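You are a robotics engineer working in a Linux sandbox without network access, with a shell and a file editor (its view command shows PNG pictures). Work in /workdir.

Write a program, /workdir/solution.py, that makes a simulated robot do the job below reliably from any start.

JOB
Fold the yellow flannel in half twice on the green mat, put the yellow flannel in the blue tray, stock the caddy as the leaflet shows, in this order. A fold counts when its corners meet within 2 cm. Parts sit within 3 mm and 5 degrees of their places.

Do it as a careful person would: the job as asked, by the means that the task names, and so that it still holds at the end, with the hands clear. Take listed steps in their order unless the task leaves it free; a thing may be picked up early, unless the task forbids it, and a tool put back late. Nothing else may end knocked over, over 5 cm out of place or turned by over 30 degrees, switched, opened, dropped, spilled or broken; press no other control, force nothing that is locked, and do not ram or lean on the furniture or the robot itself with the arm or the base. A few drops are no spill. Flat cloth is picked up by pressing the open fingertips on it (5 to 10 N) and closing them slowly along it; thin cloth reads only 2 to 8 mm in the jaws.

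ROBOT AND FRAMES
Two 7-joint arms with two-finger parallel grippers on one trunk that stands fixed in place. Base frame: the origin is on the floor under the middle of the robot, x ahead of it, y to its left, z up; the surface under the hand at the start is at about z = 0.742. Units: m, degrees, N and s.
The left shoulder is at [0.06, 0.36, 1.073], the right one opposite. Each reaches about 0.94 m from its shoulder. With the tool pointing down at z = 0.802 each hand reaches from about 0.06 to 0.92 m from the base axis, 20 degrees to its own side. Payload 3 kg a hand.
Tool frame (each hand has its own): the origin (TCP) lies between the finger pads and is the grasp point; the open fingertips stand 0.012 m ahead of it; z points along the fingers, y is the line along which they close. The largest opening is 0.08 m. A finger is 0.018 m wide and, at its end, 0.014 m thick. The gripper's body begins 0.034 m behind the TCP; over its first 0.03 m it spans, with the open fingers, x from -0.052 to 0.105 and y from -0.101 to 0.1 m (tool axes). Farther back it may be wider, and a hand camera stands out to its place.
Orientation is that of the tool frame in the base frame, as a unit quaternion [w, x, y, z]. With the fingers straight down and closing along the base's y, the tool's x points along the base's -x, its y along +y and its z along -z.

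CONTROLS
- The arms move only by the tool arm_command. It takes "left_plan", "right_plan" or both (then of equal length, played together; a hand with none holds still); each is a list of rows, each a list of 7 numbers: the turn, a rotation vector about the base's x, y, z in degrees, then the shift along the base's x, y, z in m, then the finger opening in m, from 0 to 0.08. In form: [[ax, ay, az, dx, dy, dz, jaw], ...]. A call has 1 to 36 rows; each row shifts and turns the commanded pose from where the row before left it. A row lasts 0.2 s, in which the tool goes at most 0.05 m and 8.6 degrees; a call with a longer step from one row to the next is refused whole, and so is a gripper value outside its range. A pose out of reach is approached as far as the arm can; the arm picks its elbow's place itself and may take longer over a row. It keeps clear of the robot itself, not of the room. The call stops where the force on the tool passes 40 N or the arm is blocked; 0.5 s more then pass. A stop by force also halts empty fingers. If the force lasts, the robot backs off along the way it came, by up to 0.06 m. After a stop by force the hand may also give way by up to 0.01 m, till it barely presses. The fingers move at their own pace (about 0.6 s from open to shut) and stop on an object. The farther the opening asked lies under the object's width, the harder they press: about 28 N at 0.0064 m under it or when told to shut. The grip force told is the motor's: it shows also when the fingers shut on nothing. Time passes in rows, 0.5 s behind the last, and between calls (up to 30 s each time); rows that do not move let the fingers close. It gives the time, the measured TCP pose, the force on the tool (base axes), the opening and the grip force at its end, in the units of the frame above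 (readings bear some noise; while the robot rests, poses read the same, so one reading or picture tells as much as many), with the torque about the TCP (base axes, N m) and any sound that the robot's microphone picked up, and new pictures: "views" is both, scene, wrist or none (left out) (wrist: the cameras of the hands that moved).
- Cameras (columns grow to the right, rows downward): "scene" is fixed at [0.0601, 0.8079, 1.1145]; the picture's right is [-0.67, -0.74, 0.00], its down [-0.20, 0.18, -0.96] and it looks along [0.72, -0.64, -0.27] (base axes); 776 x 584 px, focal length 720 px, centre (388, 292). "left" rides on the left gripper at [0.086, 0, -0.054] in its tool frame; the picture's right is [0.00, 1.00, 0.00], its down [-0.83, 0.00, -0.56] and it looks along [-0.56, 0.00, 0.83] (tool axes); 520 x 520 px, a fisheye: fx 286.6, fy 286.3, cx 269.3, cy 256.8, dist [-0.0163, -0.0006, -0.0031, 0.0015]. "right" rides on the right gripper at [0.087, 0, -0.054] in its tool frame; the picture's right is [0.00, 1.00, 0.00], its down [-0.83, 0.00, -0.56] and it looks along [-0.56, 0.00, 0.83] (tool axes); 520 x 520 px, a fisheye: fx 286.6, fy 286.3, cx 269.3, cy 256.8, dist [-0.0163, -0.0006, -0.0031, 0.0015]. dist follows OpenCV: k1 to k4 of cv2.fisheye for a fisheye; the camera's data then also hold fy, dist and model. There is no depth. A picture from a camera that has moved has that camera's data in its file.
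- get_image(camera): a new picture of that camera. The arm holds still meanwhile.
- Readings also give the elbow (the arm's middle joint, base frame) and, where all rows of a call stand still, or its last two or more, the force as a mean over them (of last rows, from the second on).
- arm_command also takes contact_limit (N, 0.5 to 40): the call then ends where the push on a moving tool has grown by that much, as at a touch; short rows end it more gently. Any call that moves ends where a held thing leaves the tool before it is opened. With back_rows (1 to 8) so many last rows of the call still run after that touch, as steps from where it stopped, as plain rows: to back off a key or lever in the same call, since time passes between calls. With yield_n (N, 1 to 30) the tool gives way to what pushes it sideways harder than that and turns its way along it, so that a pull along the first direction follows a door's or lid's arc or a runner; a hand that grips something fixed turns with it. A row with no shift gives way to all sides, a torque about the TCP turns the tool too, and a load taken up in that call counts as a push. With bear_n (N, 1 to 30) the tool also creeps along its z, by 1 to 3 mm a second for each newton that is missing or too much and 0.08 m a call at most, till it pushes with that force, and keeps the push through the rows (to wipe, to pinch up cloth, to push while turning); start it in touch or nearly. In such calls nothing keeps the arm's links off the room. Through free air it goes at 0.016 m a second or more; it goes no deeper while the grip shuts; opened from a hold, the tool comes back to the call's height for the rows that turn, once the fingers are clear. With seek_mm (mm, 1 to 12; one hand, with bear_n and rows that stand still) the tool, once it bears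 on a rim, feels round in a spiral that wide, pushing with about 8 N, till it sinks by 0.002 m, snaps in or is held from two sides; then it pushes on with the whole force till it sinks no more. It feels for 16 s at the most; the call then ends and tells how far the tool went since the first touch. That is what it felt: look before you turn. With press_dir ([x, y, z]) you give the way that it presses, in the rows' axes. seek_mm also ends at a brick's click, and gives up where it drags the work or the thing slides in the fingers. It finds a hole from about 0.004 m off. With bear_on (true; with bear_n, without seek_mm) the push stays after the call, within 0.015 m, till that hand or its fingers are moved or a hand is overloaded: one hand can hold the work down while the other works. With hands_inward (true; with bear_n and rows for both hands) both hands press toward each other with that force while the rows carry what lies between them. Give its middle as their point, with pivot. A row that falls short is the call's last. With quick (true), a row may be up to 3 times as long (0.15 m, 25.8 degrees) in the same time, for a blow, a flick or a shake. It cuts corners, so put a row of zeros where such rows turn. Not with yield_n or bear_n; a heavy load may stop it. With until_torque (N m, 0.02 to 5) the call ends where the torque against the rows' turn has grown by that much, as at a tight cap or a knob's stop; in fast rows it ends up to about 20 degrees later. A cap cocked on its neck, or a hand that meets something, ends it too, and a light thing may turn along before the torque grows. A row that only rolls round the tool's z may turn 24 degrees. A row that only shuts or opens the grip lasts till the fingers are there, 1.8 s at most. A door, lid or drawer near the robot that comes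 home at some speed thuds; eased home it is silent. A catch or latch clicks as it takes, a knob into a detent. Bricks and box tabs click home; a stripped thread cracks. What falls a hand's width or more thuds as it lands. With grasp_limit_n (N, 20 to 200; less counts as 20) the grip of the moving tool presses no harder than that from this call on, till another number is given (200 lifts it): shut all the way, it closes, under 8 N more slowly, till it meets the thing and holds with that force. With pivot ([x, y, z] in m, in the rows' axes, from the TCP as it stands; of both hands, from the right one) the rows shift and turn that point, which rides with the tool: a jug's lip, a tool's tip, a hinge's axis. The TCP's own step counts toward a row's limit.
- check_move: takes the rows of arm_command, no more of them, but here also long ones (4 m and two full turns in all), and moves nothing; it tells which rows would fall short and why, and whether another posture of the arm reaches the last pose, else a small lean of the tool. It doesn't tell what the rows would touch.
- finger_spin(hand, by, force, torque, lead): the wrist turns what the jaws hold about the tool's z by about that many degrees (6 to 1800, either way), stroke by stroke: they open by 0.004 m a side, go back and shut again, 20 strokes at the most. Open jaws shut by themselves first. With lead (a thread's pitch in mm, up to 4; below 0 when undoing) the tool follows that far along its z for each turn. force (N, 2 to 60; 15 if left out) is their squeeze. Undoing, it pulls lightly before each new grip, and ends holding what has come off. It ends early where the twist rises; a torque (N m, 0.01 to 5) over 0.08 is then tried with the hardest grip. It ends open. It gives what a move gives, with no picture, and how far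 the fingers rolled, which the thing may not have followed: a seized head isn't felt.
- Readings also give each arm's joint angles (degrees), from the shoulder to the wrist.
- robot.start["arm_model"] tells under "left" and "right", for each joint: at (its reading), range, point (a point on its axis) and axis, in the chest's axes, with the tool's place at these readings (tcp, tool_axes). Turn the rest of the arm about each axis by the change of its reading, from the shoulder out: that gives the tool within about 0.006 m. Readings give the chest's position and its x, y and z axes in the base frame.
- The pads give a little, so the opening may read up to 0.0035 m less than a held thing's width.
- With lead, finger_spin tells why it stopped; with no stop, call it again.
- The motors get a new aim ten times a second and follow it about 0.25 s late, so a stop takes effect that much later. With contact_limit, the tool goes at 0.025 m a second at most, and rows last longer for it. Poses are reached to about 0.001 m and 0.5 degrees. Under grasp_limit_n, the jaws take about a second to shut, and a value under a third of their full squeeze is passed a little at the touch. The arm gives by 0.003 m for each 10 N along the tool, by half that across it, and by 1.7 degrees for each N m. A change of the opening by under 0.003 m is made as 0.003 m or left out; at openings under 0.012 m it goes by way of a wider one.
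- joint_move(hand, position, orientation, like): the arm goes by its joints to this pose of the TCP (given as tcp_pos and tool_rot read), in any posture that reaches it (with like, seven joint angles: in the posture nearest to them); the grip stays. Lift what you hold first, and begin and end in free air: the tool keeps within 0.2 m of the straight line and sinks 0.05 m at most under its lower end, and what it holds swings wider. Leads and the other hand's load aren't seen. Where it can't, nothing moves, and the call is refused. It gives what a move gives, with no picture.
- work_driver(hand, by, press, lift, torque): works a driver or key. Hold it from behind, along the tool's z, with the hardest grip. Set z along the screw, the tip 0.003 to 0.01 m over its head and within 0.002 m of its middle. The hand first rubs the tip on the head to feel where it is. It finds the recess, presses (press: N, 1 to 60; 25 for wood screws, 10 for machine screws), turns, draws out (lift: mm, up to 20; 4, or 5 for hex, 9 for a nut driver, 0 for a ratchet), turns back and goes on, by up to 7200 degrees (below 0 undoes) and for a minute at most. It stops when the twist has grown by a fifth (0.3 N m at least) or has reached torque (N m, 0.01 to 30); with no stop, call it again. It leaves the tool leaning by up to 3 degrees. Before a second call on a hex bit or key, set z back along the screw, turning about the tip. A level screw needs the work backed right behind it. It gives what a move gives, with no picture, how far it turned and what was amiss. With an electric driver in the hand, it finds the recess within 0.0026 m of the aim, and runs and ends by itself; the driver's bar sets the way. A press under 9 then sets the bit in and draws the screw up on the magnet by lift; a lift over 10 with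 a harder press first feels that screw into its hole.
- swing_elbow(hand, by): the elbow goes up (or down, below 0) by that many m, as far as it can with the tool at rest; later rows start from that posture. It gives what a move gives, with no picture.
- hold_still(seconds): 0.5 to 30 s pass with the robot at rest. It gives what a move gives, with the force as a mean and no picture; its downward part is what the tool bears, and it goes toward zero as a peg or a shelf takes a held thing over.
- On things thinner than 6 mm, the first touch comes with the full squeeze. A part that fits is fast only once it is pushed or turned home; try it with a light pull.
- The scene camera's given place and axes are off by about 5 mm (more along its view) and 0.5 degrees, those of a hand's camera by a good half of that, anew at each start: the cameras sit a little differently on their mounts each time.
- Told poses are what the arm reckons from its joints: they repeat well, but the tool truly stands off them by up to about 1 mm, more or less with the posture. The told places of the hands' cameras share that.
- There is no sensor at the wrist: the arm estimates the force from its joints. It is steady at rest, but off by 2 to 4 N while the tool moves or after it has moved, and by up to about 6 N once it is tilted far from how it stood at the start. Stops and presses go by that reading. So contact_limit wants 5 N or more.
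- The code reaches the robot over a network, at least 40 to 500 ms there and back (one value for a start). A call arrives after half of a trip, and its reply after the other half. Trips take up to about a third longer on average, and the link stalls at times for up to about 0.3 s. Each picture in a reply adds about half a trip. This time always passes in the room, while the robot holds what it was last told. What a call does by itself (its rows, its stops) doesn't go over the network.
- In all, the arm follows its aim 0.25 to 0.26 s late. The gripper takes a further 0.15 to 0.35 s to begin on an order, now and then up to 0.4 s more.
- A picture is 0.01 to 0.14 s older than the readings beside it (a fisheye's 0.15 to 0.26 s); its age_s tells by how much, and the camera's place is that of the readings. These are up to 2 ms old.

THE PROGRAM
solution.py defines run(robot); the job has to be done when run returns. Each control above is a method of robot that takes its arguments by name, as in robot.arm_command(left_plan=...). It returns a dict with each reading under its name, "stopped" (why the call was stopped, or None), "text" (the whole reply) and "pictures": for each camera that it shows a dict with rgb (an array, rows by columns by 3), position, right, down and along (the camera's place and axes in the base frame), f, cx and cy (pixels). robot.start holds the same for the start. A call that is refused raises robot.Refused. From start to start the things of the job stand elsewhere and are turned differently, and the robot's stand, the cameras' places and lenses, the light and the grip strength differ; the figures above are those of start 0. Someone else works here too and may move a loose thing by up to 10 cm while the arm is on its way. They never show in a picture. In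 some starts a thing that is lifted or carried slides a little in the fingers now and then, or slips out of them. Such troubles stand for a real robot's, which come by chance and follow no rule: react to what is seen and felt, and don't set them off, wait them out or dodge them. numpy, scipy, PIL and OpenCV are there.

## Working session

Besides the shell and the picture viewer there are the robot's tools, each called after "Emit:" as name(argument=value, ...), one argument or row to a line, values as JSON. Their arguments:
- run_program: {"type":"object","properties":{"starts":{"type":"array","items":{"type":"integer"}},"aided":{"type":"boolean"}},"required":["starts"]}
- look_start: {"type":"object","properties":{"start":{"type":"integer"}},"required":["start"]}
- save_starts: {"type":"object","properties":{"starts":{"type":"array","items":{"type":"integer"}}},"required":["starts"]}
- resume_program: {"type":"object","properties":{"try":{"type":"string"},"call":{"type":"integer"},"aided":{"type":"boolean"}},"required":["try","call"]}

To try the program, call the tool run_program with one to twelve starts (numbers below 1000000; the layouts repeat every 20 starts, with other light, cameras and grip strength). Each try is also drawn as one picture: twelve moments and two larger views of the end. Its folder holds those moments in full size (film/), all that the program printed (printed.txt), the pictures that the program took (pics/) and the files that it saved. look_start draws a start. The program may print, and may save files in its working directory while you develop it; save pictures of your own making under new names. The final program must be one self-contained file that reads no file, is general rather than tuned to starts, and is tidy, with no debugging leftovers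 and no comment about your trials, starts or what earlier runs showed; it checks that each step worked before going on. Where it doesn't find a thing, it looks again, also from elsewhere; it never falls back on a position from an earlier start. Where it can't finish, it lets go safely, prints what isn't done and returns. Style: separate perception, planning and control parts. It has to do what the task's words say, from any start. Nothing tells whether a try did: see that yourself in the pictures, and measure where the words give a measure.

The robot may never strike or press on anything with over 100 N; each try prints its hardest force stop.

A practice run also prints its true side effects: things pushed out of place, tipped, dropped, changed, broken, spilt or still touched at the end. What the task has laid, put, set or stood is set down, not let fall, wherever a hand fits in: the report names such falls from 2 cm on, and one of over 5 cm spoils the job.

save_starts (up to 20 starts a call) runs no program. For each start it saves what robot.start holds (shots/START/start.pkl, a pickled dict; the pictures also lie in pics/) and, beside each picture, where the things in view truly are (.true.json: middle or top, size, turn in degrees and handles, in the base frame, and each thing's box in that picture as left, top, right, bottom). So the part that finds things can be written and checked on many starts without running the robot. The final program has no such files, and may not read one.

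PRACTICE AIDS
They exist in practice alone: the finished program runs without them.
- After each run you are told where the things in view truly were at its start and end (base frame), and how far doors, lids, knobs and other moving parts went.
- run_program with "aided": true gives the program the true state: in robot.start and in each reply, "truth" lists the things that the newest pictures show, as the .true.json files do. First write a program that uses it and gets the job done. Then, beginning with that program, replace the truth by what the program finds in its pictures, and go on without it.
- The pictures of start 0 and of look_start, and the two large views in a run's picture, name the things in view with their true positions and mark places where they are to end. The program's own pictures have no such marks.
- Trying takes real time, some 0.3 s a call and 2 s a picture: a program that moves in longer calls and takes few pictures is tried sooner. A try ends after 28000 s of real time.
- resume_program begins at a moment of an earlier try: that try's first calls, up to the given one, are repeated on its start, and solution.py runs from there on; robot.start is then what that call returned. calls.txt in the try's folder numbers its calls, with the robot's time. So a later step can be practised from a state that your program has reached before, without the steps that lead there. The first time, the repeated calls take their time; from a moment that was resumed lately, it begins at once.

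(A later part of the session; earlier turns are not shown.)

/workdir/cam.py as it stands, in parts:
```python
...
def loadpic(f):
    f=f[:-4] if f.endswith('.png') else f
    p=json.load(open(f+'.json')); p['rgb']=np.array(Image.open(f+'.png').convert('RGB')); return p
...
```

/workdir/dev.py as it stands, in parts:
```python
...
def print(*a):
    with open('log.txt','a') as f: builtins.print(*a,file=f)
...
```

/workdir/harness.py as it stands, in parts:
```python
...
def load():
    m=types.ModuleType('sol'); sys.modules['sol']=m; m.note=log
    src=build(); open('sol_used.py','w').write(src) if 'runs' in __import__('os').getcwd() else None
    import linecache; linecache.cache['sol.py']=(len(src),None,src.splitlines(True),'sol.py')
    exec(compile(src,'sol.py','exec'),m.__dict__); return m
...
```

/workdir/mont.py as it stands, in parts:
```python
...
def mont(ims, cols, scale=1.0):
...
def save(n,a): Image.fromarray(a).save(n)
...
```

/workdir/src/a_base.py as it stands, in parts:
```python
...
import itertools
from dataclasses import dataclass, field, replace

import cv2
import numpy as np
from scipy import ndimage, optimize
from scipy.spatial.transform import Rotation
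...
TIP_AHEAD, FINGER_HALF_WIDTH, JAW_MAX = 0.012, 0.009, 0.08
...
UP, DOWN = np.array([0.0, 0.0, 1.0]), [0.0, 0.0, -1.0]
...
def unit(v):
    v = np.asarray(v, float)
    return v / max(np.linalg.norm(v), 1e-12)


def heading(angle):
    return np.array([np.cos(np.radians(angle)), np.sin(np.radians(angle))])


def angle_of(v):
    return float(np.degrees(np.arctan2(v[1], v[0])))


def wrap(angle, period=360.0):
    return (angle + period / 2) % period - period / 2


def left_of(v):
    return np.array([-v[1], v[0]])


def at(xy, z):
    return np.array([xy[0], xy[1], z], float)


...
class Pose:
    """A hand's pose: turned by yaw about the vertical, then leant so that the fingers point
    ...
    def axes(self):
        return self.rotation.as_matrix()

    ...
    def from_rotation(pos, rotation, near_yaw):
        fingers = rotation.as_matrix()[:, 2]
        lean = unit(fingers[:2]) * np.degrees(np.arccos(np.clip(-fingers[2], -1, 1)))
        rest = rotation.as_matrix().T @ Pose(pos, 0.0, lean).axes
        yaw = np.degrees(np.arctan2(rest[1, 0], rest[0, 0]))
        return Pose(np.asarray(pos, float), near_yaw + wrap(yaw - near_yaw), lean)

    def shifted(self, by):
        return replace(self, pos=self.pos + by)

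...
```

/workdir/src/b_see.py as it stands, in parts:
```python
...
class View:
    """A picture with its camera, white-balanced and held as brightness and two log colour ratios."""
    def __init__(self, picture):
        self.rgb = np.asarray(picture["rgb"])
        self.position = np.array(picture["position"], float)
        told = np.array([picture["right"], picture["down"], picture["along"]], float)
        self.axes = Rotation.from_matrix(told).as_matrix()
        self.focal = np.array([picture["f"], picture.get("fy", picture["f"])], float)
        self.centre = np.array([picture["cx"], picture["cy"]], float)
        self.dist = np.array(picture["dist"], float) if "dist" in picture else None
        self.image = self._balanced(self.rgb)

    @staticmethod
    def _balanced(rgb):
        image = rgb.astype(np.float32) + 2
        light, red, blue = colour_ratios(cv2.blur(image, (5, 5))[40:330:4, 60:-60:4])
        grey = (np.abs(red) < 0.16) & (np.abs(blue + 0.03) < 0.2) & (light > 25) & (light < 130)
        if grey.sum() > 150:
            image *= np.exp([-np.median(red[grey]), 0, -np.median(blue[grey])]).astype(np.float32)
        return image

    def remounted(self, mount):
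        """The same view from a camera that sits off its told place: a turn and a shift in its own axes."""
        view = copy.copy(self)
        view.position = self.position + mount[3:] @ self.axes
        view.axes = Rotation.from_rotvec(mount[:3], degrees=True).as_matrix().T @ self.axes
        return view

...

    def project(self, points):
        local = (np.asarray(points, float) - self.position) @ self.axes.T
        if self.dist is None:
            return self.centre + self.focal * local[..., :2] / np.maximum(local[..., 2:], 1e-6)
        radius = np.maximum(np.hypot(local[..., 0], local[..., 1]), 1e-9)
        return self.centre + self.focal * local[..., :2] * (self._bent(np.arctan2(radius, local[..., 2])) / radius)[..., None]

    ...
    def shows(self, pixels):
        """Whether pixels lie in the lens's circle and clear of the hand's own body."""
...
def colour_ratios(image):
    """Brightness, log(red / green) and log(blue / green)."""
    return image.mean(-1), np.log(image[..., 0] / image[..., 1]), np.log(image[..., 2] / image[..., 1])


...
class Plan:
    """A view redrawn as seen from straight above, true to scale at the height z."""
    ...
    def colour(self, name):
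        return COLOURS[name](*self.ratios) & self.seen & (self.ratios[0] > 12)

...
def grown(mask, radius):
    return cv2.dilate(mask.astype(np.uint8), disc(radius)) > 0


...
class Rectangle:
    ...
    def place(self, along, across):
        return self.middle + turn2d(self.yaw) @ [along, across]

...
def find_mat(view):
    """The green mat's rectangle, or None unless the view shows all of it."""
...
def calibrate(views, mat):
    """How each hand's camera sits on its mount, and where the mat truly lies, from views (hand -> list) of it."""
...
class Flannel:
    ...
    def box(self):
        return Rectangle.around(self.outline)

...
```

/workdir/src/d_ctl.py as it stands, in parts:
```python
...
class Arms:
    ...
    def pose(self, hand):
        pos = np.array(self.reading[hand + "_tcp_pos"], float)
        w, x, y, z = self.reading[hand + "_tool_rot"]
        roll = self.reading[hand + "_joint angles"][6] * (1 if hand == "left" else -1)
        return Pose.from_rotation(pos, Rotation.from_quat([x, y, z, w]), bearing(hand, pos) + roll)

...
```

View /workdir/v/a.png

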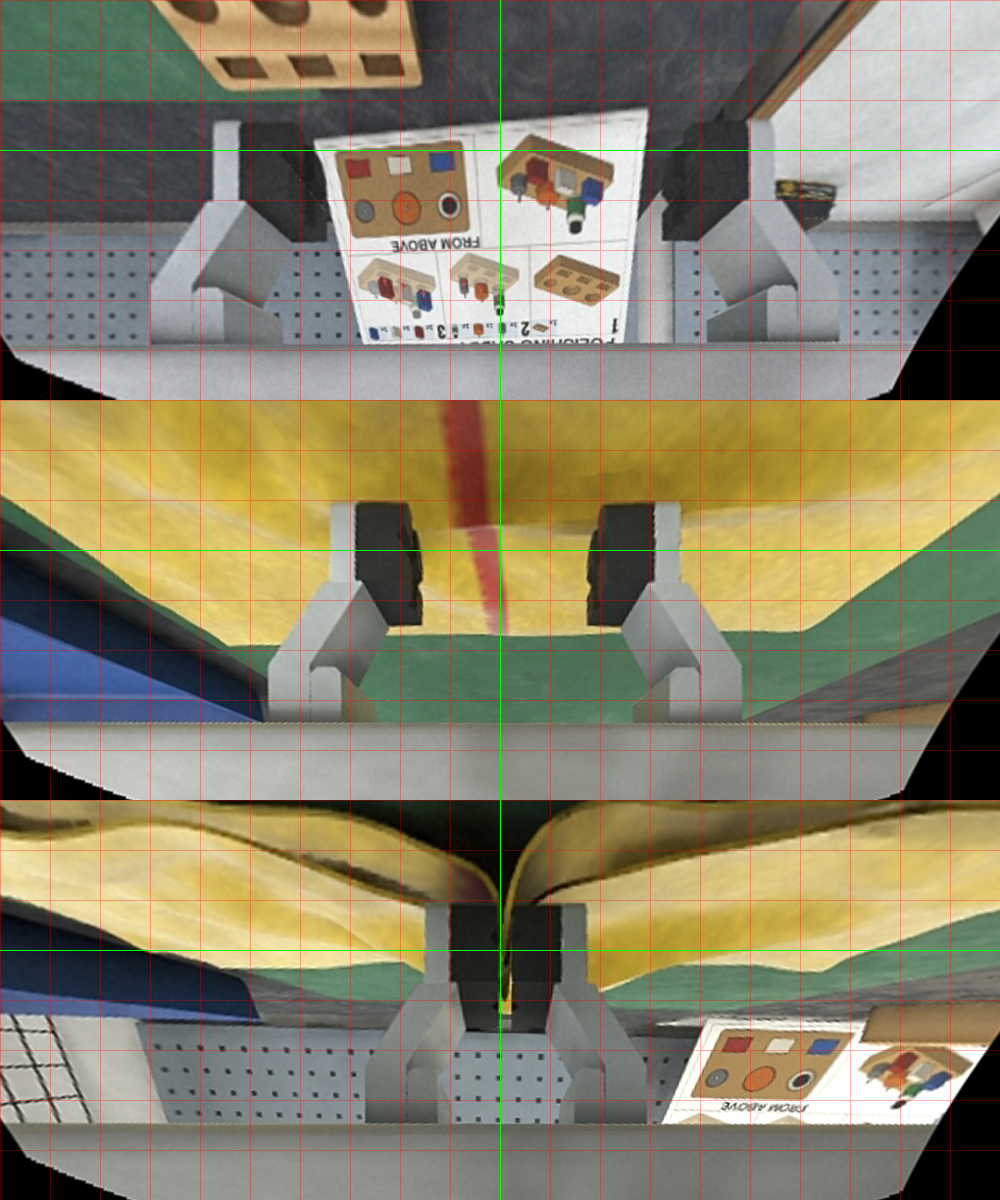

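```bash
cd /workdir; sed -i 's/^from scipy import ndimage, optimize$/from scipy import ndimage, optimize, spatial/' src/a_base.py
cat > src/c_parts.py <<'E'
# ======================================================================================
# Perception: the caddy and its parts, by fitting their shapes to the pictures
# ======================================================================================

class Convex:
    """A convex solid: its corners, the planes of its faces, and samples of its edges.
    A sample is four vectors: its place, the edge's direction and the normals of the two faces."""

    def __init__(self, corners):
        self.corners = np.asarray(corners, float)
        hull = spatial.ConvexHull(self.corners)
        self.planes = np.unique(hull.equations.round(6), axis=0)
        normals, edges = hull.equations[:, :3], []
        for face, (triangle, neighbours) in enumerate(zip(hull.simplices, hull.neighbors)):
            for k, other in enumerate(neighbours):
                if other > face and normals[face] @ normals[other] < 0.9999:
                    edges += edge_samples(*self.corners[np.delete(triangle, k)], normals[face], normals[other])
        self.edges = np.array(edges)

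    def hides(self, eye, points):
        """Whether the solid stands between the eye and points."""
        depth = points @ self.planes[:, :3].T + self.planes[:, 3] + 0.0002
        rate = (eye - points) @ self.planes[:, :3].T
        crossing = -depth / np.where(np.abs(rate) < 1e-9, 1e-9, rate)
        return np.where(rate < 0, crossing, 0).max(1) < np.where(rate < 0, 1, crossing).min(1)

    def outside_by(self, points):
        return (points @ self.planes[:, :3].T + self.planes[:, 3]).max(-1)


def edge_samples(start, end, normal, other_normal):
    count = int(np.ceil(np.linalg.norm(end - start) / 0.004))
    return [[start + (k + 0.5) / count * (end - start), unit(end - start), normal, other_normal] for k in range(count)]


def ring(radius, sides=32):
    return radius * np.array([heading(360 * k / sides) for k in range(sides)])


def oblong(length, width, rounding=0.0):
    corners = np.array([[1, 1], [-1, 1], [-1, -1], [1, -1]]) * [length / 2 - rounding, width / 2 - rounding]
    return np.unique([corner + rounding * heading(90 * k + turn) for k, corner in enumerate(corners)
                      for turn in (0, 30, 60, 90)], axis=0) if rounding else corners


def prism(outline, bottom, top):
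    return Convex([at(point, z) for point in outline for z in (bottom, top)])


def turned(*profile):
    """The solid turned from a profile of (radius, height)."""
    return Convex([at(point, z) for radius, z in profile for point in ring(radius)])


def cuboid(low, high):
    return Convex(list(itertools.product(*zip(low, high))))


@dataclass(frozen=True, eq=False)
class Shape:
    """A thing's solids, standing on its origin. The first is its main one."""
    name: str
    solids: list
    colour: str = ""
    place: tuple = ()       # in the caddy, as the leaflet shows it
    holes: tuple = ()       # outlines in its top

    @cached_property
    def size(self):
        return np.ptp(self.solids[0].corners, axis=0)

    @property
    def is_round(self):
        return len(self.solids[0].corners) > 8

    @cached_property
    def edges(self):
        rims = [sample for hole in self.holes for start, end in zip(hole, np.roll(hole, -1, 0))
                for sample in edge_samples(at(start, self.size[2]), at(end, self.size[2]), UP, at(left_of(unit(end - start)), 0))]
        return np.concatenate([solid.edges for solid in self.solids] + [np.reshape(rims, (-1, 4, 3))])


def bob(name, colour, radius, felt, height, place):
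    return Shape(name, [turned((radius, 0), (radius, felt)), turned((0.003, felt), (0.003, height))], colour, place)


def bar(colour, place):
    return Shape(colour + " bar", [prism(oblong(0.036, 0.022), 0, 0.055)], colour, place)


BOTTLE = Shape("bottle", [turned((0.018, 0), (0.018, 0.062), (0.012, 0.07)), turned((0.013, 0.07), (0.013, 0.086))],
               "label", (-0.069, 0.022))
LEAFLET_STEPS = ((bob("grey bob", "grey", 0.015, 0.044, 0.066, (0.069, 0.022)),
                  bob("orange bob", "orange", 0.022, 0.04, 0.062, (0.0, 0.022)), BOTTLE),
                 (bar("red", (0.066, -0.036)), bar("white", (0.0, -0.036)), bar("blue", (-0.066, -0.036))))
PARTS = LEAFLET_STEPS[0] + LEAFLET_STEPS[1]
PLAY, HOLE_FLOOR = 0.001, 0.008
CADDY = Shape("caddy", [prism(oblong(0.2, 0.12, 0.008), 0, 0.032)], "wood", holes=tuple(
    part.place + (ring(part.size[0] / 2 + PLAY) if part.is_round else oblong(*(part.size[:2] + 2 * PLAY))) for part in PARTS))


@dataclass(frozen=True, eq=False)
class Body:
    """A shape at a place; the columns of axes are its own axes."""
    shape: Shape
    pos: np.ndarray
    axes: np.ndarray

    @staticmethod
    def standing(shape, pos, yaw=0.0):
        return Body(shape, np.asarray(pos, float), Rotation.from_euler("z", yaw, degrees=True).as_matrix())

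    def world(self, points):
        return self.pos + np.asarray(points, float) @ self.axes.T

    def local(self, points):
        return (np.asarray(points, float) - self.pos) @ self.axes

    @property
    def middle(self):
        return self.world(self.shape.size[2] / 2 * UP)

    @property
    def yaw(self):
        return angle_of(self.axes[:, 0])

    @property
    def tilt(self):
        return float(np.degrees(np.arccos(np.clip(self.axes[2, 2], -1, 1))))

    @property
    def corners(self):
        return self.world(np.concatenate([solid.corners for solid in self.shape.solids]))

    def moved(self, turn, shift, about=None):
        """The body turned by a rotation vector about a point (its middle), then shifted."""
        matrix, about = Rotation.from_rotvec(turn, degrees=True).as_matrix(), self.middle if about is None else about
        return Body(self.shape, about + matrix @ (self.pos - about) + shift, matrix @ self.axes)

    def hides(self, eye, points):
        return np.any([solid.hides(self.local(eye), self.local(points)) for solid in self.shape.solids], axis=0)

    def outside_by(self, points):
        return np.min([solid.outside_by(self.local(points)) for solid in self.shape.solids], axis=0)

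    def edges_seen(self, view, others):
        """The samples of outlines and sharp edges that a view shows, as places and directions in the body's own axes."""
        places, directions, first, second = np.moveaxis(self.shape.edges, 1, 0)
        sight = self.local(view.position) - places
        faces = np.array([(first * sight).sum(1) > 0, (second * sight).sum(1) > 0])
        seen = faces.any(0) & (~faces.all(0) | ((first * second).sum(1) < 0.5))
        seen[seen] = view.shows(view.project(self.world(places[seen])))
        for other in [self, *others, *view.hand]:
            seen[seen] = ~other.hides(view.position, self.world(places[seen]))
        return places[seen], directions[seen]


def hand_body(pose, jaw, margin=0.0):
    """The hand's solids: two fingers, the palm, the box on it, the camera and the wrist."""
    fingers = [Convex([(x * (0.009 + margin), way * (jaw / 2 + y), z) for x in (-1, 1) for y, z in (
        (-margin, TIP_AHEAD + margin), (0.0145 + margin, TIP_AHEAD + margin), (0.0145 + margin, -0.008), (0.028 + margin, -0.024),
        (0.028 + margin, -0.04), (-margin, -0.04))]) for way in (-1, 1)]
    return Body(Shape("hand", fingers), pose.pos, pose.axes)


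def find_edges(view, body, others, reach):
    """Where the picture has edges near the body's: its samples, their normals in the picture,
    the pixels found up to reach away along these, and how sharp the edge is there."""
    places, directions = body.edges_seen(view, others)
    pixels = view.project(body.world(places))
    along = view.project(body.world(places + 0.0005 * directions)) - pixels
    along /= np.linalg.norm(along, axis=1, keepdims=True) + 1e-9
    normals, steps = along[:, ::-1] * [-1, 1], np.arange(-reach - 0.5, reach + 0.6, 0.5)
    probes = (pixels[:, None, None] + steps[:, None, None] * normals[:, None, None]
              + np.array([-1.5, 0, 1.5])[:, None] * along[:, None, None])
    change = np.linalg.norm(np.einsum("nsack,nk->nsc", view.slopes(probes), normals), axis=-1) / 3
    best = 1 + np.argmax((change * np.exp(-0.5 * (steps / reach) ** 2))[:, 1:-1], axis=1)
    before, peak, after = (change[np.arange(len(best)), best + k] for k in (-1, 0, 1))
    offsets = steps[best] + 0.5 * np.clip((after - before) / np.maximum(2 * (2 * peak - before - after), 1e-6), -1, 1)
    return places, normals, pixels + offsets[:, None] * normals, peak


def fit(body, views, freedom, others=(), reaches=(6, 4, 3, 2)):
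    """The body moved until its edges lie on those of the pictures, and the share of them that do.
    Each row of freedom is a way for it to move, a turn and a shift of about the size to be expected."""
    freedom, values = np.asarray(freedom, float), np.zeros(len(freedom))

    def moved(values):
        return body.moved(*np.split(values @ freedom, 2))

    def gaps(values):
        guess = moved(values)
        return np.concatenate([((view.project(guess.world(places)) - pixels) * normals).sum(1)
                               for view, (places, normals, pixels, _) in zip(views, found)])

    for reach in reaches:
        found = [find_edges(view, moved(values), others, reach) for view in views]
        sharp = np.clip(np.concatenate([edges[3] for edges in found]) / SHARP_EDGE, 0, 1)
        if len(sharp) < 15:
            return body, 0.0
        for _ in range(4):
            off = gaps(values)
            slopes = np.column_stack([(gaps(values + 0.01 * step) - off) / 0.01 for step in np.eye(len(values))])
            weights = sharp / (1 + (off / (0.25 * reach)) ** 2)
            values = values - np.linalg.solve(slopes.T @ (weights[:, None] * slopes) + np.eye(len(values)),
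                                              slopes.T @ (weights * off) + values)
    return moved(values), float(np.mean((np.abs(gaps(values)) < 1.0) & (sharp > 0.4)))


SHARP_EDGE = 0.1
ON_BENCH = [[0, 0, 0, 0.01, 0, 0], [0, 0, 0, 0, 0.01, 0], [0, 0, 10, 0, 0, 0]]

E
python3 - <<'E'
import re
s=open('/workdir/src/a_base.py').read()
s=s.replace("from dataclasses import dataclass, field, replace\n","from dataclasses import dataclass, field, replace\nfrom functools import cached_property\n")
open('/workdir/src/a_base.py','w').write(s)
s=open('/workdir/src/b_see.py').read()
s=s.replace("""        self.image = self._balanced(self.rgb)
""","""        self.image = self._balanced(self.rgb)
        self.hand = []      # the bodies that ride in front of the camera
""")
s=s.replace("""    def project(self, points):
""","""    @cached_property
    def _slopes(self):
        smooth = cv2.GaussianBlur(np.sqrt(self.image), (0, 0), 0.7)
        return np.stack(np.gradient(smooth, axis=(1, 0)), -1).reshape(*smooth.shape[:2], 6)

    def slopes(self, pixels):
        \"\"\"How fast each colour changes at pixels, to the right and downward.\"\"\"
        return np.stack([ndimage.map_coordinates(self._slopes[..., k], [pixels[..., 1], pixels[..., 0]], order=1, mode="nearest")
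                         for k in range(6)], -1).reshape(*pixels.shape[:-1], 3, 2)

    def project(self, points):
""")
open('/workdir/src/b_see.py','w').write(s)
E
cat > ds.py <<'E'
"""The caddy data set."""
import harness, glob, os, pickle, numpy as np, cv2
from cam import loadpic
from mont import mont, save
from scipy.spatial.transform import Rotation as R
m=harness.load(); m.note=lambda *a:None
STARTS=[0,3,5,7,8,9,11,12,13,14,17,18]
def cal(d):
    c=d+'/cal2.pkl'
    if not os.path.exists(c):
        views={h:[m.View(loadpic(f)) for f in np.array(sorted(glob.glob(f'{d}/c0*_{h}.png')))[[0,1,3] if '047' in d else [0,1,2]]] for h in m.HANDS}
        mounts,mat=m.calibrate(views,m.find_mat(views['right'][0])); pickle.dump((mounts,mat.middle,mat.yaw),open(c,'wb'))
    mo,c,y=pickle.load(open(c,'rb')); return mo,m.Rectangle(c,m.MAT_SIZE,y)
def view(d,n):
    f=glob.glob(f'{d}/c{n:03d}_*.png')[0]; h=f.split('_')[-1][:-4]; p=loadpic(f); v=m.View(p).remounted(cal(d)[0][h])
    q=p['pose'][h+'_tool_rot']; pose=m.Pose.from_rotation(p['pose'][h+'_tcp_pos'],R.from_quat([*q[1:],q[0]]),0)
    v.hand=[m.hand_body(pose,p['pose'][h+'_gripper_width'],0.002)]; v.truth=p['truth']; v.pose=pose; return v
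S={p.name:p for p in m.PARTS}
NAMES={'polish bottle':'bottle','large felt bob':'orange bob','small felt bob':'grey bob'}
def truth(v):
    out={}
    for t in v.truth:
        if t['name'] in NAMES: sh=S[NAMES[t['name']]]
        elif t['name']=='compound bar':
            l,a,b=m.colour_ratios(v.sample(np.array([[*t['centre'][:2],0.79]]))[0]); sh=S[('red' if a>0.4 else 'blue' if b>0.25 else 'white')+' bar']
        elif t['name']=='polishing caddy': sh=m.CADDY
        else: continue
        out[sh.name]=m.Body.standing(sh,[*t['centre'][:2],t['foot_top_z'][0] if sh is not m.CADDY else t['centre'][2]-0.016],t['yaw'])
    return out
def overlay(v,bodies,k=2,others=(),box=None):
    i=cv2.resize(v.rgb,None,fx=k,fy=k,interpolation=cv2.INTER_CUBIC)
    for b in bodies:
        pl,_=b.edges_seen(v,[o for o in list(others)+list(bodies) if o is not b])
        for p in v.project(b.world(pl)): cv2.circle(i,tuple(int(round(x*4)) for x in (p+0.5)*k-0.5),3,(255,0,255),-1,cv2.LINE_AA,2)
    if box is not None:
        u,w=(v.project(box[0])*k).astype(int); h=box[1]*k; i=np.pad(i,((h,h),(h,h),(0,0)))[w:w+2*h,u:u+2*h]
    return i
E
cat > t_p.py <<'E'
from ds import *
ims=[]
for s,n in ((0,34),(0,40),(7,34),(7,46)):
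    v=view(f'runs/047_start{s}',n); T=truth(v)
    ims.append(overlay(v,list(T.values()),2)[60:860,120:920])
    print(s,T['caddy'].yaw)
save('v/a.png',mont(ims,2))
E
time python3 t_p.py
```

```text
0 89.99999999999999
0 89.99999999999999
7 -77.0
7 -77.0
real	0m6.113s
user	0m6.149s
sys	0m0.120s
```

View /workdir/v/a.png

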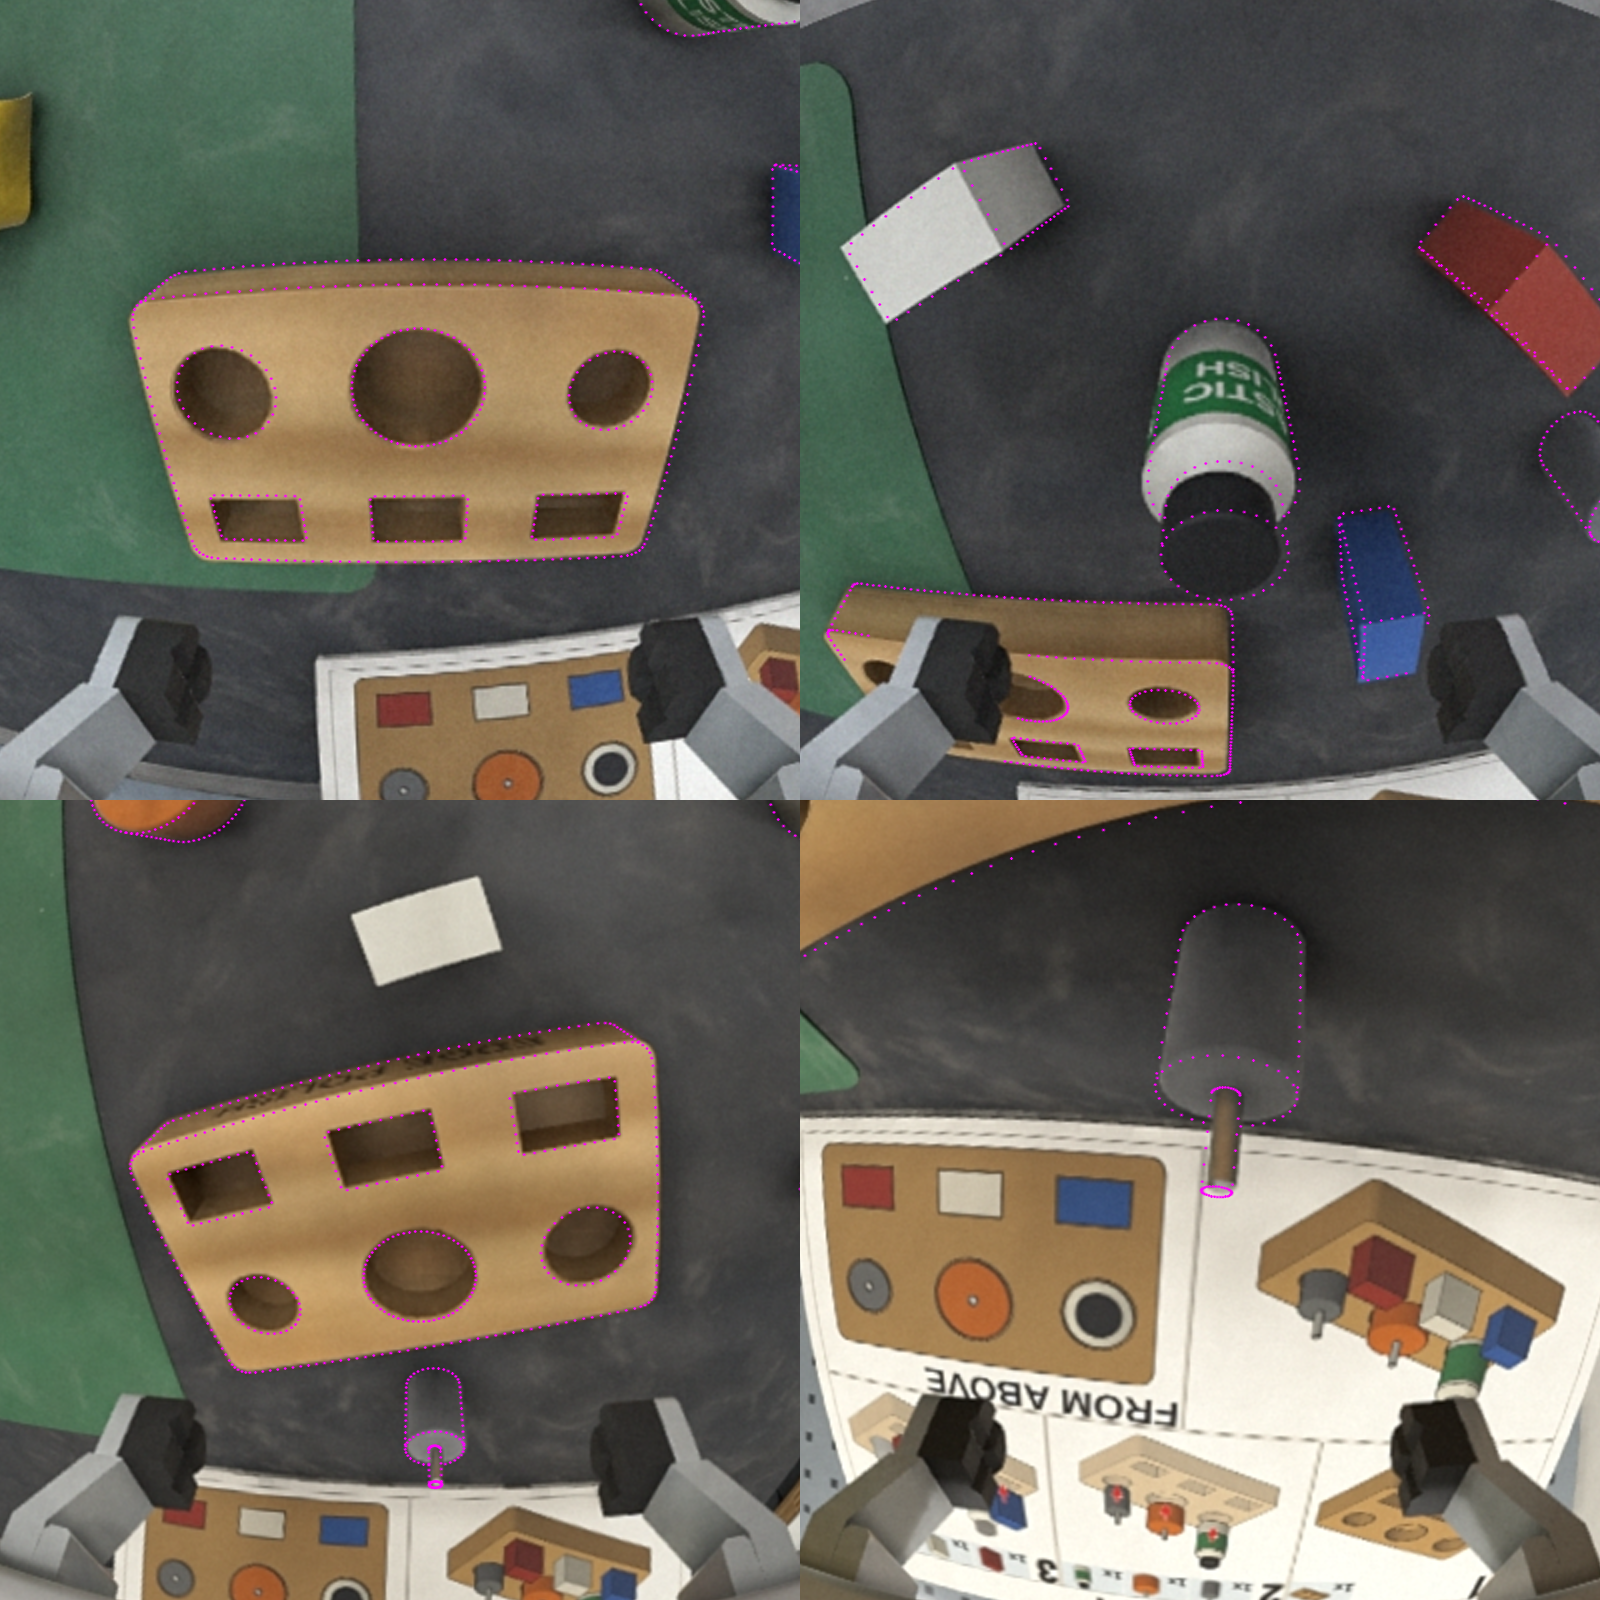

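```bash
cd /workdir; cat > t_p.py <<'E'
from ds import *
import time
FREE=np.diag([1.5,1.5,5,0.005,0.005,0.003])
res={}
for s in STARTS:
  for n in (34,37):
    v=view(f'runs/047_start{s}',n); T=truth(v); others=[b for k,b in T.items() if k!='caddy']
    t=time.time(); b,q=m.fit(T['caddy'],[v],FREE,others); dt=time.time()-t
    pl,no,px,pk=m.find_edges(v,b,others,3)
    print(s,n,np.round((b.pos-T['caddy'].pos)*1000,1),round(m.wrap(b.yaw-T['caddy'].yaw),2),round(b.tilt,2),round(q,2),np.percentile(pk,[10,50,90]).round(2),round(dt,2))
    rays=v.rays(px)@b.axes; e=b.local(v.position); X=e+rays*((pl[:,2]-e[2])/rays[:,2])[:,None]
    top=(np.abs(pl[:,2]-0.032)<1e-4)&(pk>0.15)
    for p,h in zip(m.PARTS,m.CADDY.holes):
        k=top&(np.abs(pl[:,:2]-p.place).max(1)<p.size[0]/2+0.002)&(np.abs(pl[:,1]-p.place[1])<p.size[1]/2+0.002)
        if k.sum()<20: continue
        Y=X[k,:2]-p.place; L=pl[k,:2]-p.place
        if p.is_round:
            nn=L/np.linalg.norm(L,axis=1,keepdims=True); A=np.c_[nn,np.ones(len(nn))]; r=np.linalg.lstsq(A,(Y*nn).sum(1),rcond=None)[0]; r=[r[0],r[1],2*r[2],2*r[2]]
        else:
            hs=p.size[:2]/2+m.PLAY; g=[np.median(Y[np.abs(L[:,a]-w*hs[a])<1e-5,a]) for a in (0,1) for w in(-1,1)]; r=[(g[0]+g[1])/2,(g[2]+g[3])/2,g[1]-g[0],g[3]-g[2]]
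        res.setdefault(p.name,[]).append(np.array(r)+[*p.place,0,0])
    hs=[0.1,0.06]; g=[np.median(X[top&(np.abs(pl[:,a]-w*hs[a])<1e-5),a]) for a in (0,1) for w in(-1,1)]; res.setdefault('outer',[]).append([(g[0]+g[1])/2,(g[2]+g[3])/2,g[1]-g[0],g[3]-g[2]])
for k,r in res.items(): print(k,np.round(np.nanmedian(r,0)*1000,2),np.round(np.nanstd(r,0)*1000,2))
E
time python3 t_p.py 2>/dev/null
```

```text
0 34 [ 0.7 -1.2 -0.5] 0.04 1.14 0.9 [1.43 2.26 2.96] 0.08
0 37 [ 0.1 -1.9 -1.1] 0.13 1.02 0.92 [1.37 2.28 2.94] 0.06
3 34 [ 0.6 -0.6 -0.2] -0.29 0.45 0.94 [1.64 2.75 3.59] 0.05
3 37 [ 0.6 -0.8 -0.1] -0.29 0.1 0.89 [1.51 2.53 3.84] 0.05
5 34 [-1.1  0.2 -0.3] -0.01 0.74 0.94 [0.94 2.22 3.11] 0.05
5 37 [-1.5  0.  -0.3] -0.11 0.71 0.9 [1.43 2.44 3.17] 0.05
7 34 [-0.9  0.6 -0.1] -0.43 0.26 0.91 [1.22 2.25 2.99] 0.05
7 37 [-0.5  0.2 -0.1] -0.25 0.26 0.88 [1.38 2.33 3.08] 0.05
8 34 [-0.5 -0.7  0. ] -0.54 0.68 0.95 [1.26 2.16 2.92] 0.05
8 37 [-0.3 -1.3 -0. ] -0.37 0.42 0.91 [1.27 2.22 3.06] 0.05
9 34 [0.  2.3 0.2] -0.04 0.19 0.93 [1.88 2.75 3.57] 0.05
9 37 [0.5 2.1 0.6] 0.13 0.21 0.9 [1.54 2.65 3.46] 0.05
11 34 [-1.4  0.6  0.3] -0.2 0.72 0.9 [1.58 2.4  3.42] 0.05
11 37 [-1.4  0.7  0.6] -0.07 0.58 0.9 [1.33 2.44 3.19] 0.04
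12 34 [-0.4 -1.2  0.3] -0.25 0.2 0.88 [1.   1.95 2.53] 0.05
12 37 [-0.2 -1.8  0.3] -0.31 0.53 0.82 [1.55 2.   2.62] 0.05
13 34 [ 0.3  0.5 -0.1] 0.16 0.69 0.91 [1.3 2.4 3.4] 0.05
13 37 [ 0.1  0.4 -0.1] 0.1 0.45 0.81 [1.84 2.48 3.28] 0.05
14 34 [ 2.1 -0.4  0.1] -0.34 0.34 0.8 [1.61 2.14 2.56] 0.05
14 37 [ 1.6 -0.3 -0.6] -0.36 0.73 0.73 [1.65 2.16 2.69] 0.05
17 34 [0.9 0.4 0.6] -0.07 0.07 0.91 [0.86 2.21 2.89] 0.05
17 37 [0.6 0.6 0.3] -0.08 0.27 0.89 [1.12 2.26 3.1 ] 0.05
18 34 [ 0.6  0.8 -0.6] 0.34 0.42 0.88 [1.81 2.5  3.13] 0.04
18 37 [ 0.   1.5 -0.8] 0.24 0.29 0.9 [1.67 2.36 2.98] 0.04
grey bob [69.72 22.11 31.08 31.08] [0.41 0.47 0.31 0.31]
orange bob [ 0.06 21.98 45.2  45.2 ] [0.39 0.51 0.22 0.22]
bottle [-69.62  21.9   37.03  37.03] [0.42 0.45 0.19 0.19]
red bar [ 65.94 -36.05  37.22  23.17] [0.26 0.22 0.38 0.25]
white bar [ -0.11 -36.04  37.18  23.15] [0.28 0.21 0.18 0.16]
blue bar [-66.09 -36.01  37.16  23.17] [0.24 0.22 0.23 0.17]
outer [0.0000e+00 3.0000e-02 2.0010e+02 1.2012e+02] [0.1  0.18 0.13 0.38]
real	0m22.329s
user	0m22.163s
sys	0m0.179s
```

```bash
cd /workdir; sed -i 's/(-0.069, 0.022)/(-0.0698, 0.022)/; s/(0.069, 0.022)/(0.0698, 0.022)/; s/^PLAY, HOLE_FLOOR = 0.001/PLAY, HOLE_FLOOR = 0.0006/; s/^SHARP_EDGE = 0.1/SHARP_EDGE = 0.5/' src/c_parts.py
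cat > t_p.py <<'E'
from ds import *
from scipy import optimize
import dataclasses
V={s:[view(f'runs/047_start{s}',n) for n in (31,40,43,46,49,52,55)] for s in (0,3,7,9,12,13,17)}
TT={s:truth(view(f'runs/047_start{s}',28)) for s in V}
def mk(name,p):
    if name=='bottle': return m.Shape(name,[m.turned((0.018,0),(0.018,p[0]),(p[1]-0.001,p[2])),m.turned((p[1],p[2]),(p[1],0.086))],'label')
    if name=='grey bob': return m.bob(name,'grey',0.015,p[0],0.066,())
    return m.bob(name,'orange',0.022,p[0],0.062,())
def score(name,p):
    sh=mk(name,p); out=[]; pks=[]
    for s in V:
        b=dataclasses.replace(TT[s][name],shape=sh); others=[o for k,o in TT[s].items() if k!=name]
        v=min(V[s],key=lambda v:np.linalg.norm(v.pose.pos-b.pos))
        b,q=m.fit(b,[v],np.diag([1,1,0,0.003,0.003,0.001]),others,(4,3,2))
        pl,no,px,pk=m.find_edges(v,b,others,2); out.append(np.mean(np.minimum(np.abs(((v.project(b.world(pl))-px)*no).sum(1)),1.5))); pks+=list(pk)
    return np.mean(out),np.percentile(pks,[10,50,90]).round(2)
for name,p in (('bottle',[0.062,0.0125,0.072]),('grey bob',[0.044]),('orange bob',[0.04])):
    for it in range(2 if name=='bottle' else 1):
      for k in range(len(p)):
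        st=0.0005 if k==1 else 0.001; r=[]
        for d in (-2,-1,0,1,2):
            q=list(p); q[k]+=d*st; r.append((*score(name,q),q))
        print(name,k,[round(x[0],3) for x in r],r[2][1]); p=min(r,key=lambda x:x[0])[2]
    print(name,p)
E
time python3 t_p.py 2>/dev/null
```

```text
bottle 0 [np.float64(0.619), np.float64(0.628), np.float64(0.598), np.float64(0.55), np.float64(0.541)] [0.76 1.69 3.71]
bottle 1 [np.float64(0.651), np.float64(0.493), np.float64(0.541), np.float64(0.794), np.float64(0.894)] [0.72 1.7  3.71]
bottle 2 [np.float64(0.603), np.float64(0.583), np.float64(0.493), np.float64(0.457), np.float64(0.578)] [0.7  1.71 3.75]
bottle 0 [np.float64(0.411), np.float64(0.414), np.float64(0.457), np.float64(0.489), np.float64(0.498)] [0.7  1.69 3.72]
bottle 1 [np.float64(0.811), np.float64(0.587), np.float64(0.411), np.float64(0.524), np.float64(0.746)] [0.73 1.69 3.68]
bottle 2 [np.float64(0.56), np.float64(0.474), np.float64(0.411), np.float64(0.531), np.float64(0.568)] [0.73 1.69 3.68]
bottle [0.062, 0.012, 0.073]
grey bob 0 [np.float64(0.619), np.float64(0.573), np.float64(0.575), np.float64(0.556), np.float64(0.569)] [0.32 1.27 2.27]
grey bob [0.045]
orange bob 0 [np.float64(0.551), np.float64(0.486), np.float64(0.501), np.float64(0.625), np.float64(0.696)] [0.49 1.33 2.28]
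orange bob [0.039]
real	0m6.147s
user	0m5.806s
sys	0m0.454s
```

```bash
cd /workdir; python3 - <<'E'
s=open('/workdir/src/c_parts.py').read()
s=s.replace("turned((0.018, 0), (0.018, 0.062), (0.012, 0.07)), turned((0.013, 0.07), (0.013, 0.086))","turned((0.018, 0), (0.018, 0.0615), (0.011, 0.073)), turned((0.012, 0.073), (0.012, 0.086))")
open('/workdir/src/c_parts.py','w').write(s)
E
cat > t_p.py <<'E'
from ds import *
from scipy import ndimage
ims=[]
for s in STARTS:
    v=view(f'runs/047_start{s}',31); T=truth(view(f'runs/047_start{s}',28)); 
    pl=m.Plan(v,(0.5,-0.1),(1.0,0.7),0.765,0.002); l,a,b=pl.ratios
    neutral=(np.abs(a)<0.13)&(np.abs(b)<0.2)&pl.seen
    g=np.dstack([pl.places(np.moveaxis(np.indices(l.shape),0,-1)),np.full(l.shape,0.765)]).reshape(-1,3); far=v.position+(g-v.position)*3
    base=np.median(l[neutral&(l<1.3*np.percentile(l[neutral],30))])
    out=[]
    for k in ('grey bob','white bar','bottle'):
        if k not in T: continue
        sh=m.Shape('',T[k].shape.solids[:1]) if k!='bottle' else m.Shape('',[m.turned((0.0178,0.02),(0.0178,0.05))])
        ins=ndimage.binary_erosion(m.Body(sh,T[k].pos,T[k].axes).hides(v.position,far).reshape(l.shape))&pl.seen
        if ins.sum()<20: continue
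        ring=m.grown(ins,20)&~m.grown(ins,5)&neutral&(l<1.5*base); lb=np.median(l[ring]) if ring.any() else base
        out.append(f"{k[:4]} {lb:.0f} {np.percentile(l[ins]/lb,[10,50,90]).round(2)} a{np.percentile(a[ins],[15,50]).round(2)} b{np.median(b[ins]):.2f}")
    mat=pl.colour('green'); print(s,round(base),*out,'mat',np.percentile(a[mat],[3,50]).round(2) if mat.any() else '',sep=' | ')
    ims.append(np.clip(pl.image*1.3,0,255).astype(np.uint8)[::-1,::-1])
save('v/a.png',mont(ims,4))
E
time python3 t_p.py 2>/dev/null
```

```text
0 | 69 | grey 67 [1.12 1.47 1.69] a[-0.01 -0.  ] b0.00 | whit 70 [1.59 3.18 3.24] a[0.01 0.02] b-0.06 | bott 62 [0.57 1.55 3.22] a[-0.44 -0.  ] b-0.09 | mat | [-0.41 -0.35]
3 | 59 | grey 56 [0.72 1.21 1.61] a[-0.01  0.01] b-0.01 | whit 60 [1.83 2.1  3.28] a[-0.    0.02] b-0.07 | bott 61 [0.68 1.03 2.78] a[-0.82 -0.4 ] b-0.35 | mat | [-0.5  -0.35]
5 | 75 | grey 84 [0.92 1.24 1.36] a[-0.01 -0.  ] b0.00 | whit 76 [1.55 1.89 3.09] a[-0.01  0.02] b-0.06 | bott 72 [0.51 1.26 2.85] a[-0.43  0.  ] b-0.07 | mat | [-0.41 -0.35]
7 | 75 | grey 73 [0.81 1.14 1.9 ] a[-0.01 -0.  ] b0.01 | whit 76 [1.87 2.37 3.35] a[-0.02  0.01] b-0.05 | bott 76 [0.55 1.27 2.49] a[-0.29  0.  ] b-0.07 | mat | [-0.4  -0.35]
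8 | 59 | grey 61 [1.26 1.37 1.45] a[-0.02 -0.01] b0.01 | whit 59 [1.85 2.29 3.42] a[-0.01  0.02] b-0.07 | bott 56 [0.55 1.23 2.66] a[-0.29  0.01] b-0.07 | mat | [-0.41 -0.36]
9 | 83 | grey 83 [1.41 1.56 1.69] a[-0.01 -0.01] b0.01 | whit 76 [1.43 3.17 3.32] a[0.01 0.01] b-0.06 | bott 76 [0.64 1.35 3.09] a[-0.78 -0.18] b-0.19 | mat | [-0.4  -0.35]
11 | 73 | grey 75 [0.85 1.25 1.76] a[-0.01 -0.  ] b0.00 | whit 68 [2.92 3.26 3.31] a[0.   0.01] b-0.05 | bott 73 [0.81 1.44 3.22] a[-0.64 -0.28] b-0.25 | mat | [-0.41 -0.35]
12 | 79 | grey 76 [0.92 1.28 1.75] a[-0.01 -0.  ] b0.00 | whit 77 [2.36 3.01 3.06] a[0.01 0.02] b-0.07 | bott 74 [0.87 1.36 3.21] a[-0.48 -0.25] b-0.24 | mat | [-0.41 -0.36]
13 | 75 | grey 85 [0.99 1.28 1.47] a[-0.01 -0.  ] b0.01 | whit 69 [2.24 3.05 3.26] a[0.01 0.02] b-0.06 | bott 66 [0.58 1.15 3.02] a[-0.85 -0.21] b-0.21 | mat | [-0.4  -0.35]
14 | 69 | grey 70 [0.75 1.09 1.38] a[-0.01 -0.  ] b0.00 | whit 60 [1.67 2.73 3.18] a[0.01 0.02] b-0.06 | bott 57 [0.73 1.49 3.33] a[-0.42 -0.01] b-0.08 | mat | [-0.41 -0.36]
17 | 71 | grey 72 [0.7  1.22 1.59] a[-0.02 -0.01] b0.01 | whit 71 [1.26 1.98 3.3 ] a[-0.03  0.01] b-0.06 | bott 68 [0.63 1.13 2.96] a[-0.85 -0.27] b-0.23 | mat | [-0.42 -0.36]
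18 | 61 | grey 64 [1.04 1.21 1.77] a[-0.01 -0.  ] b0.01 | whit 60 [1.57 2.33 3.52] a[-0.01  0.01] b-0.07 | bott 61 [0.8  1.12 3.01] a[-0.04  0.  ] b-0.05 | mat | [-0.41 -0.35]
real	0m4.512s
user	0m6.942s
sys	0m0.556s
```

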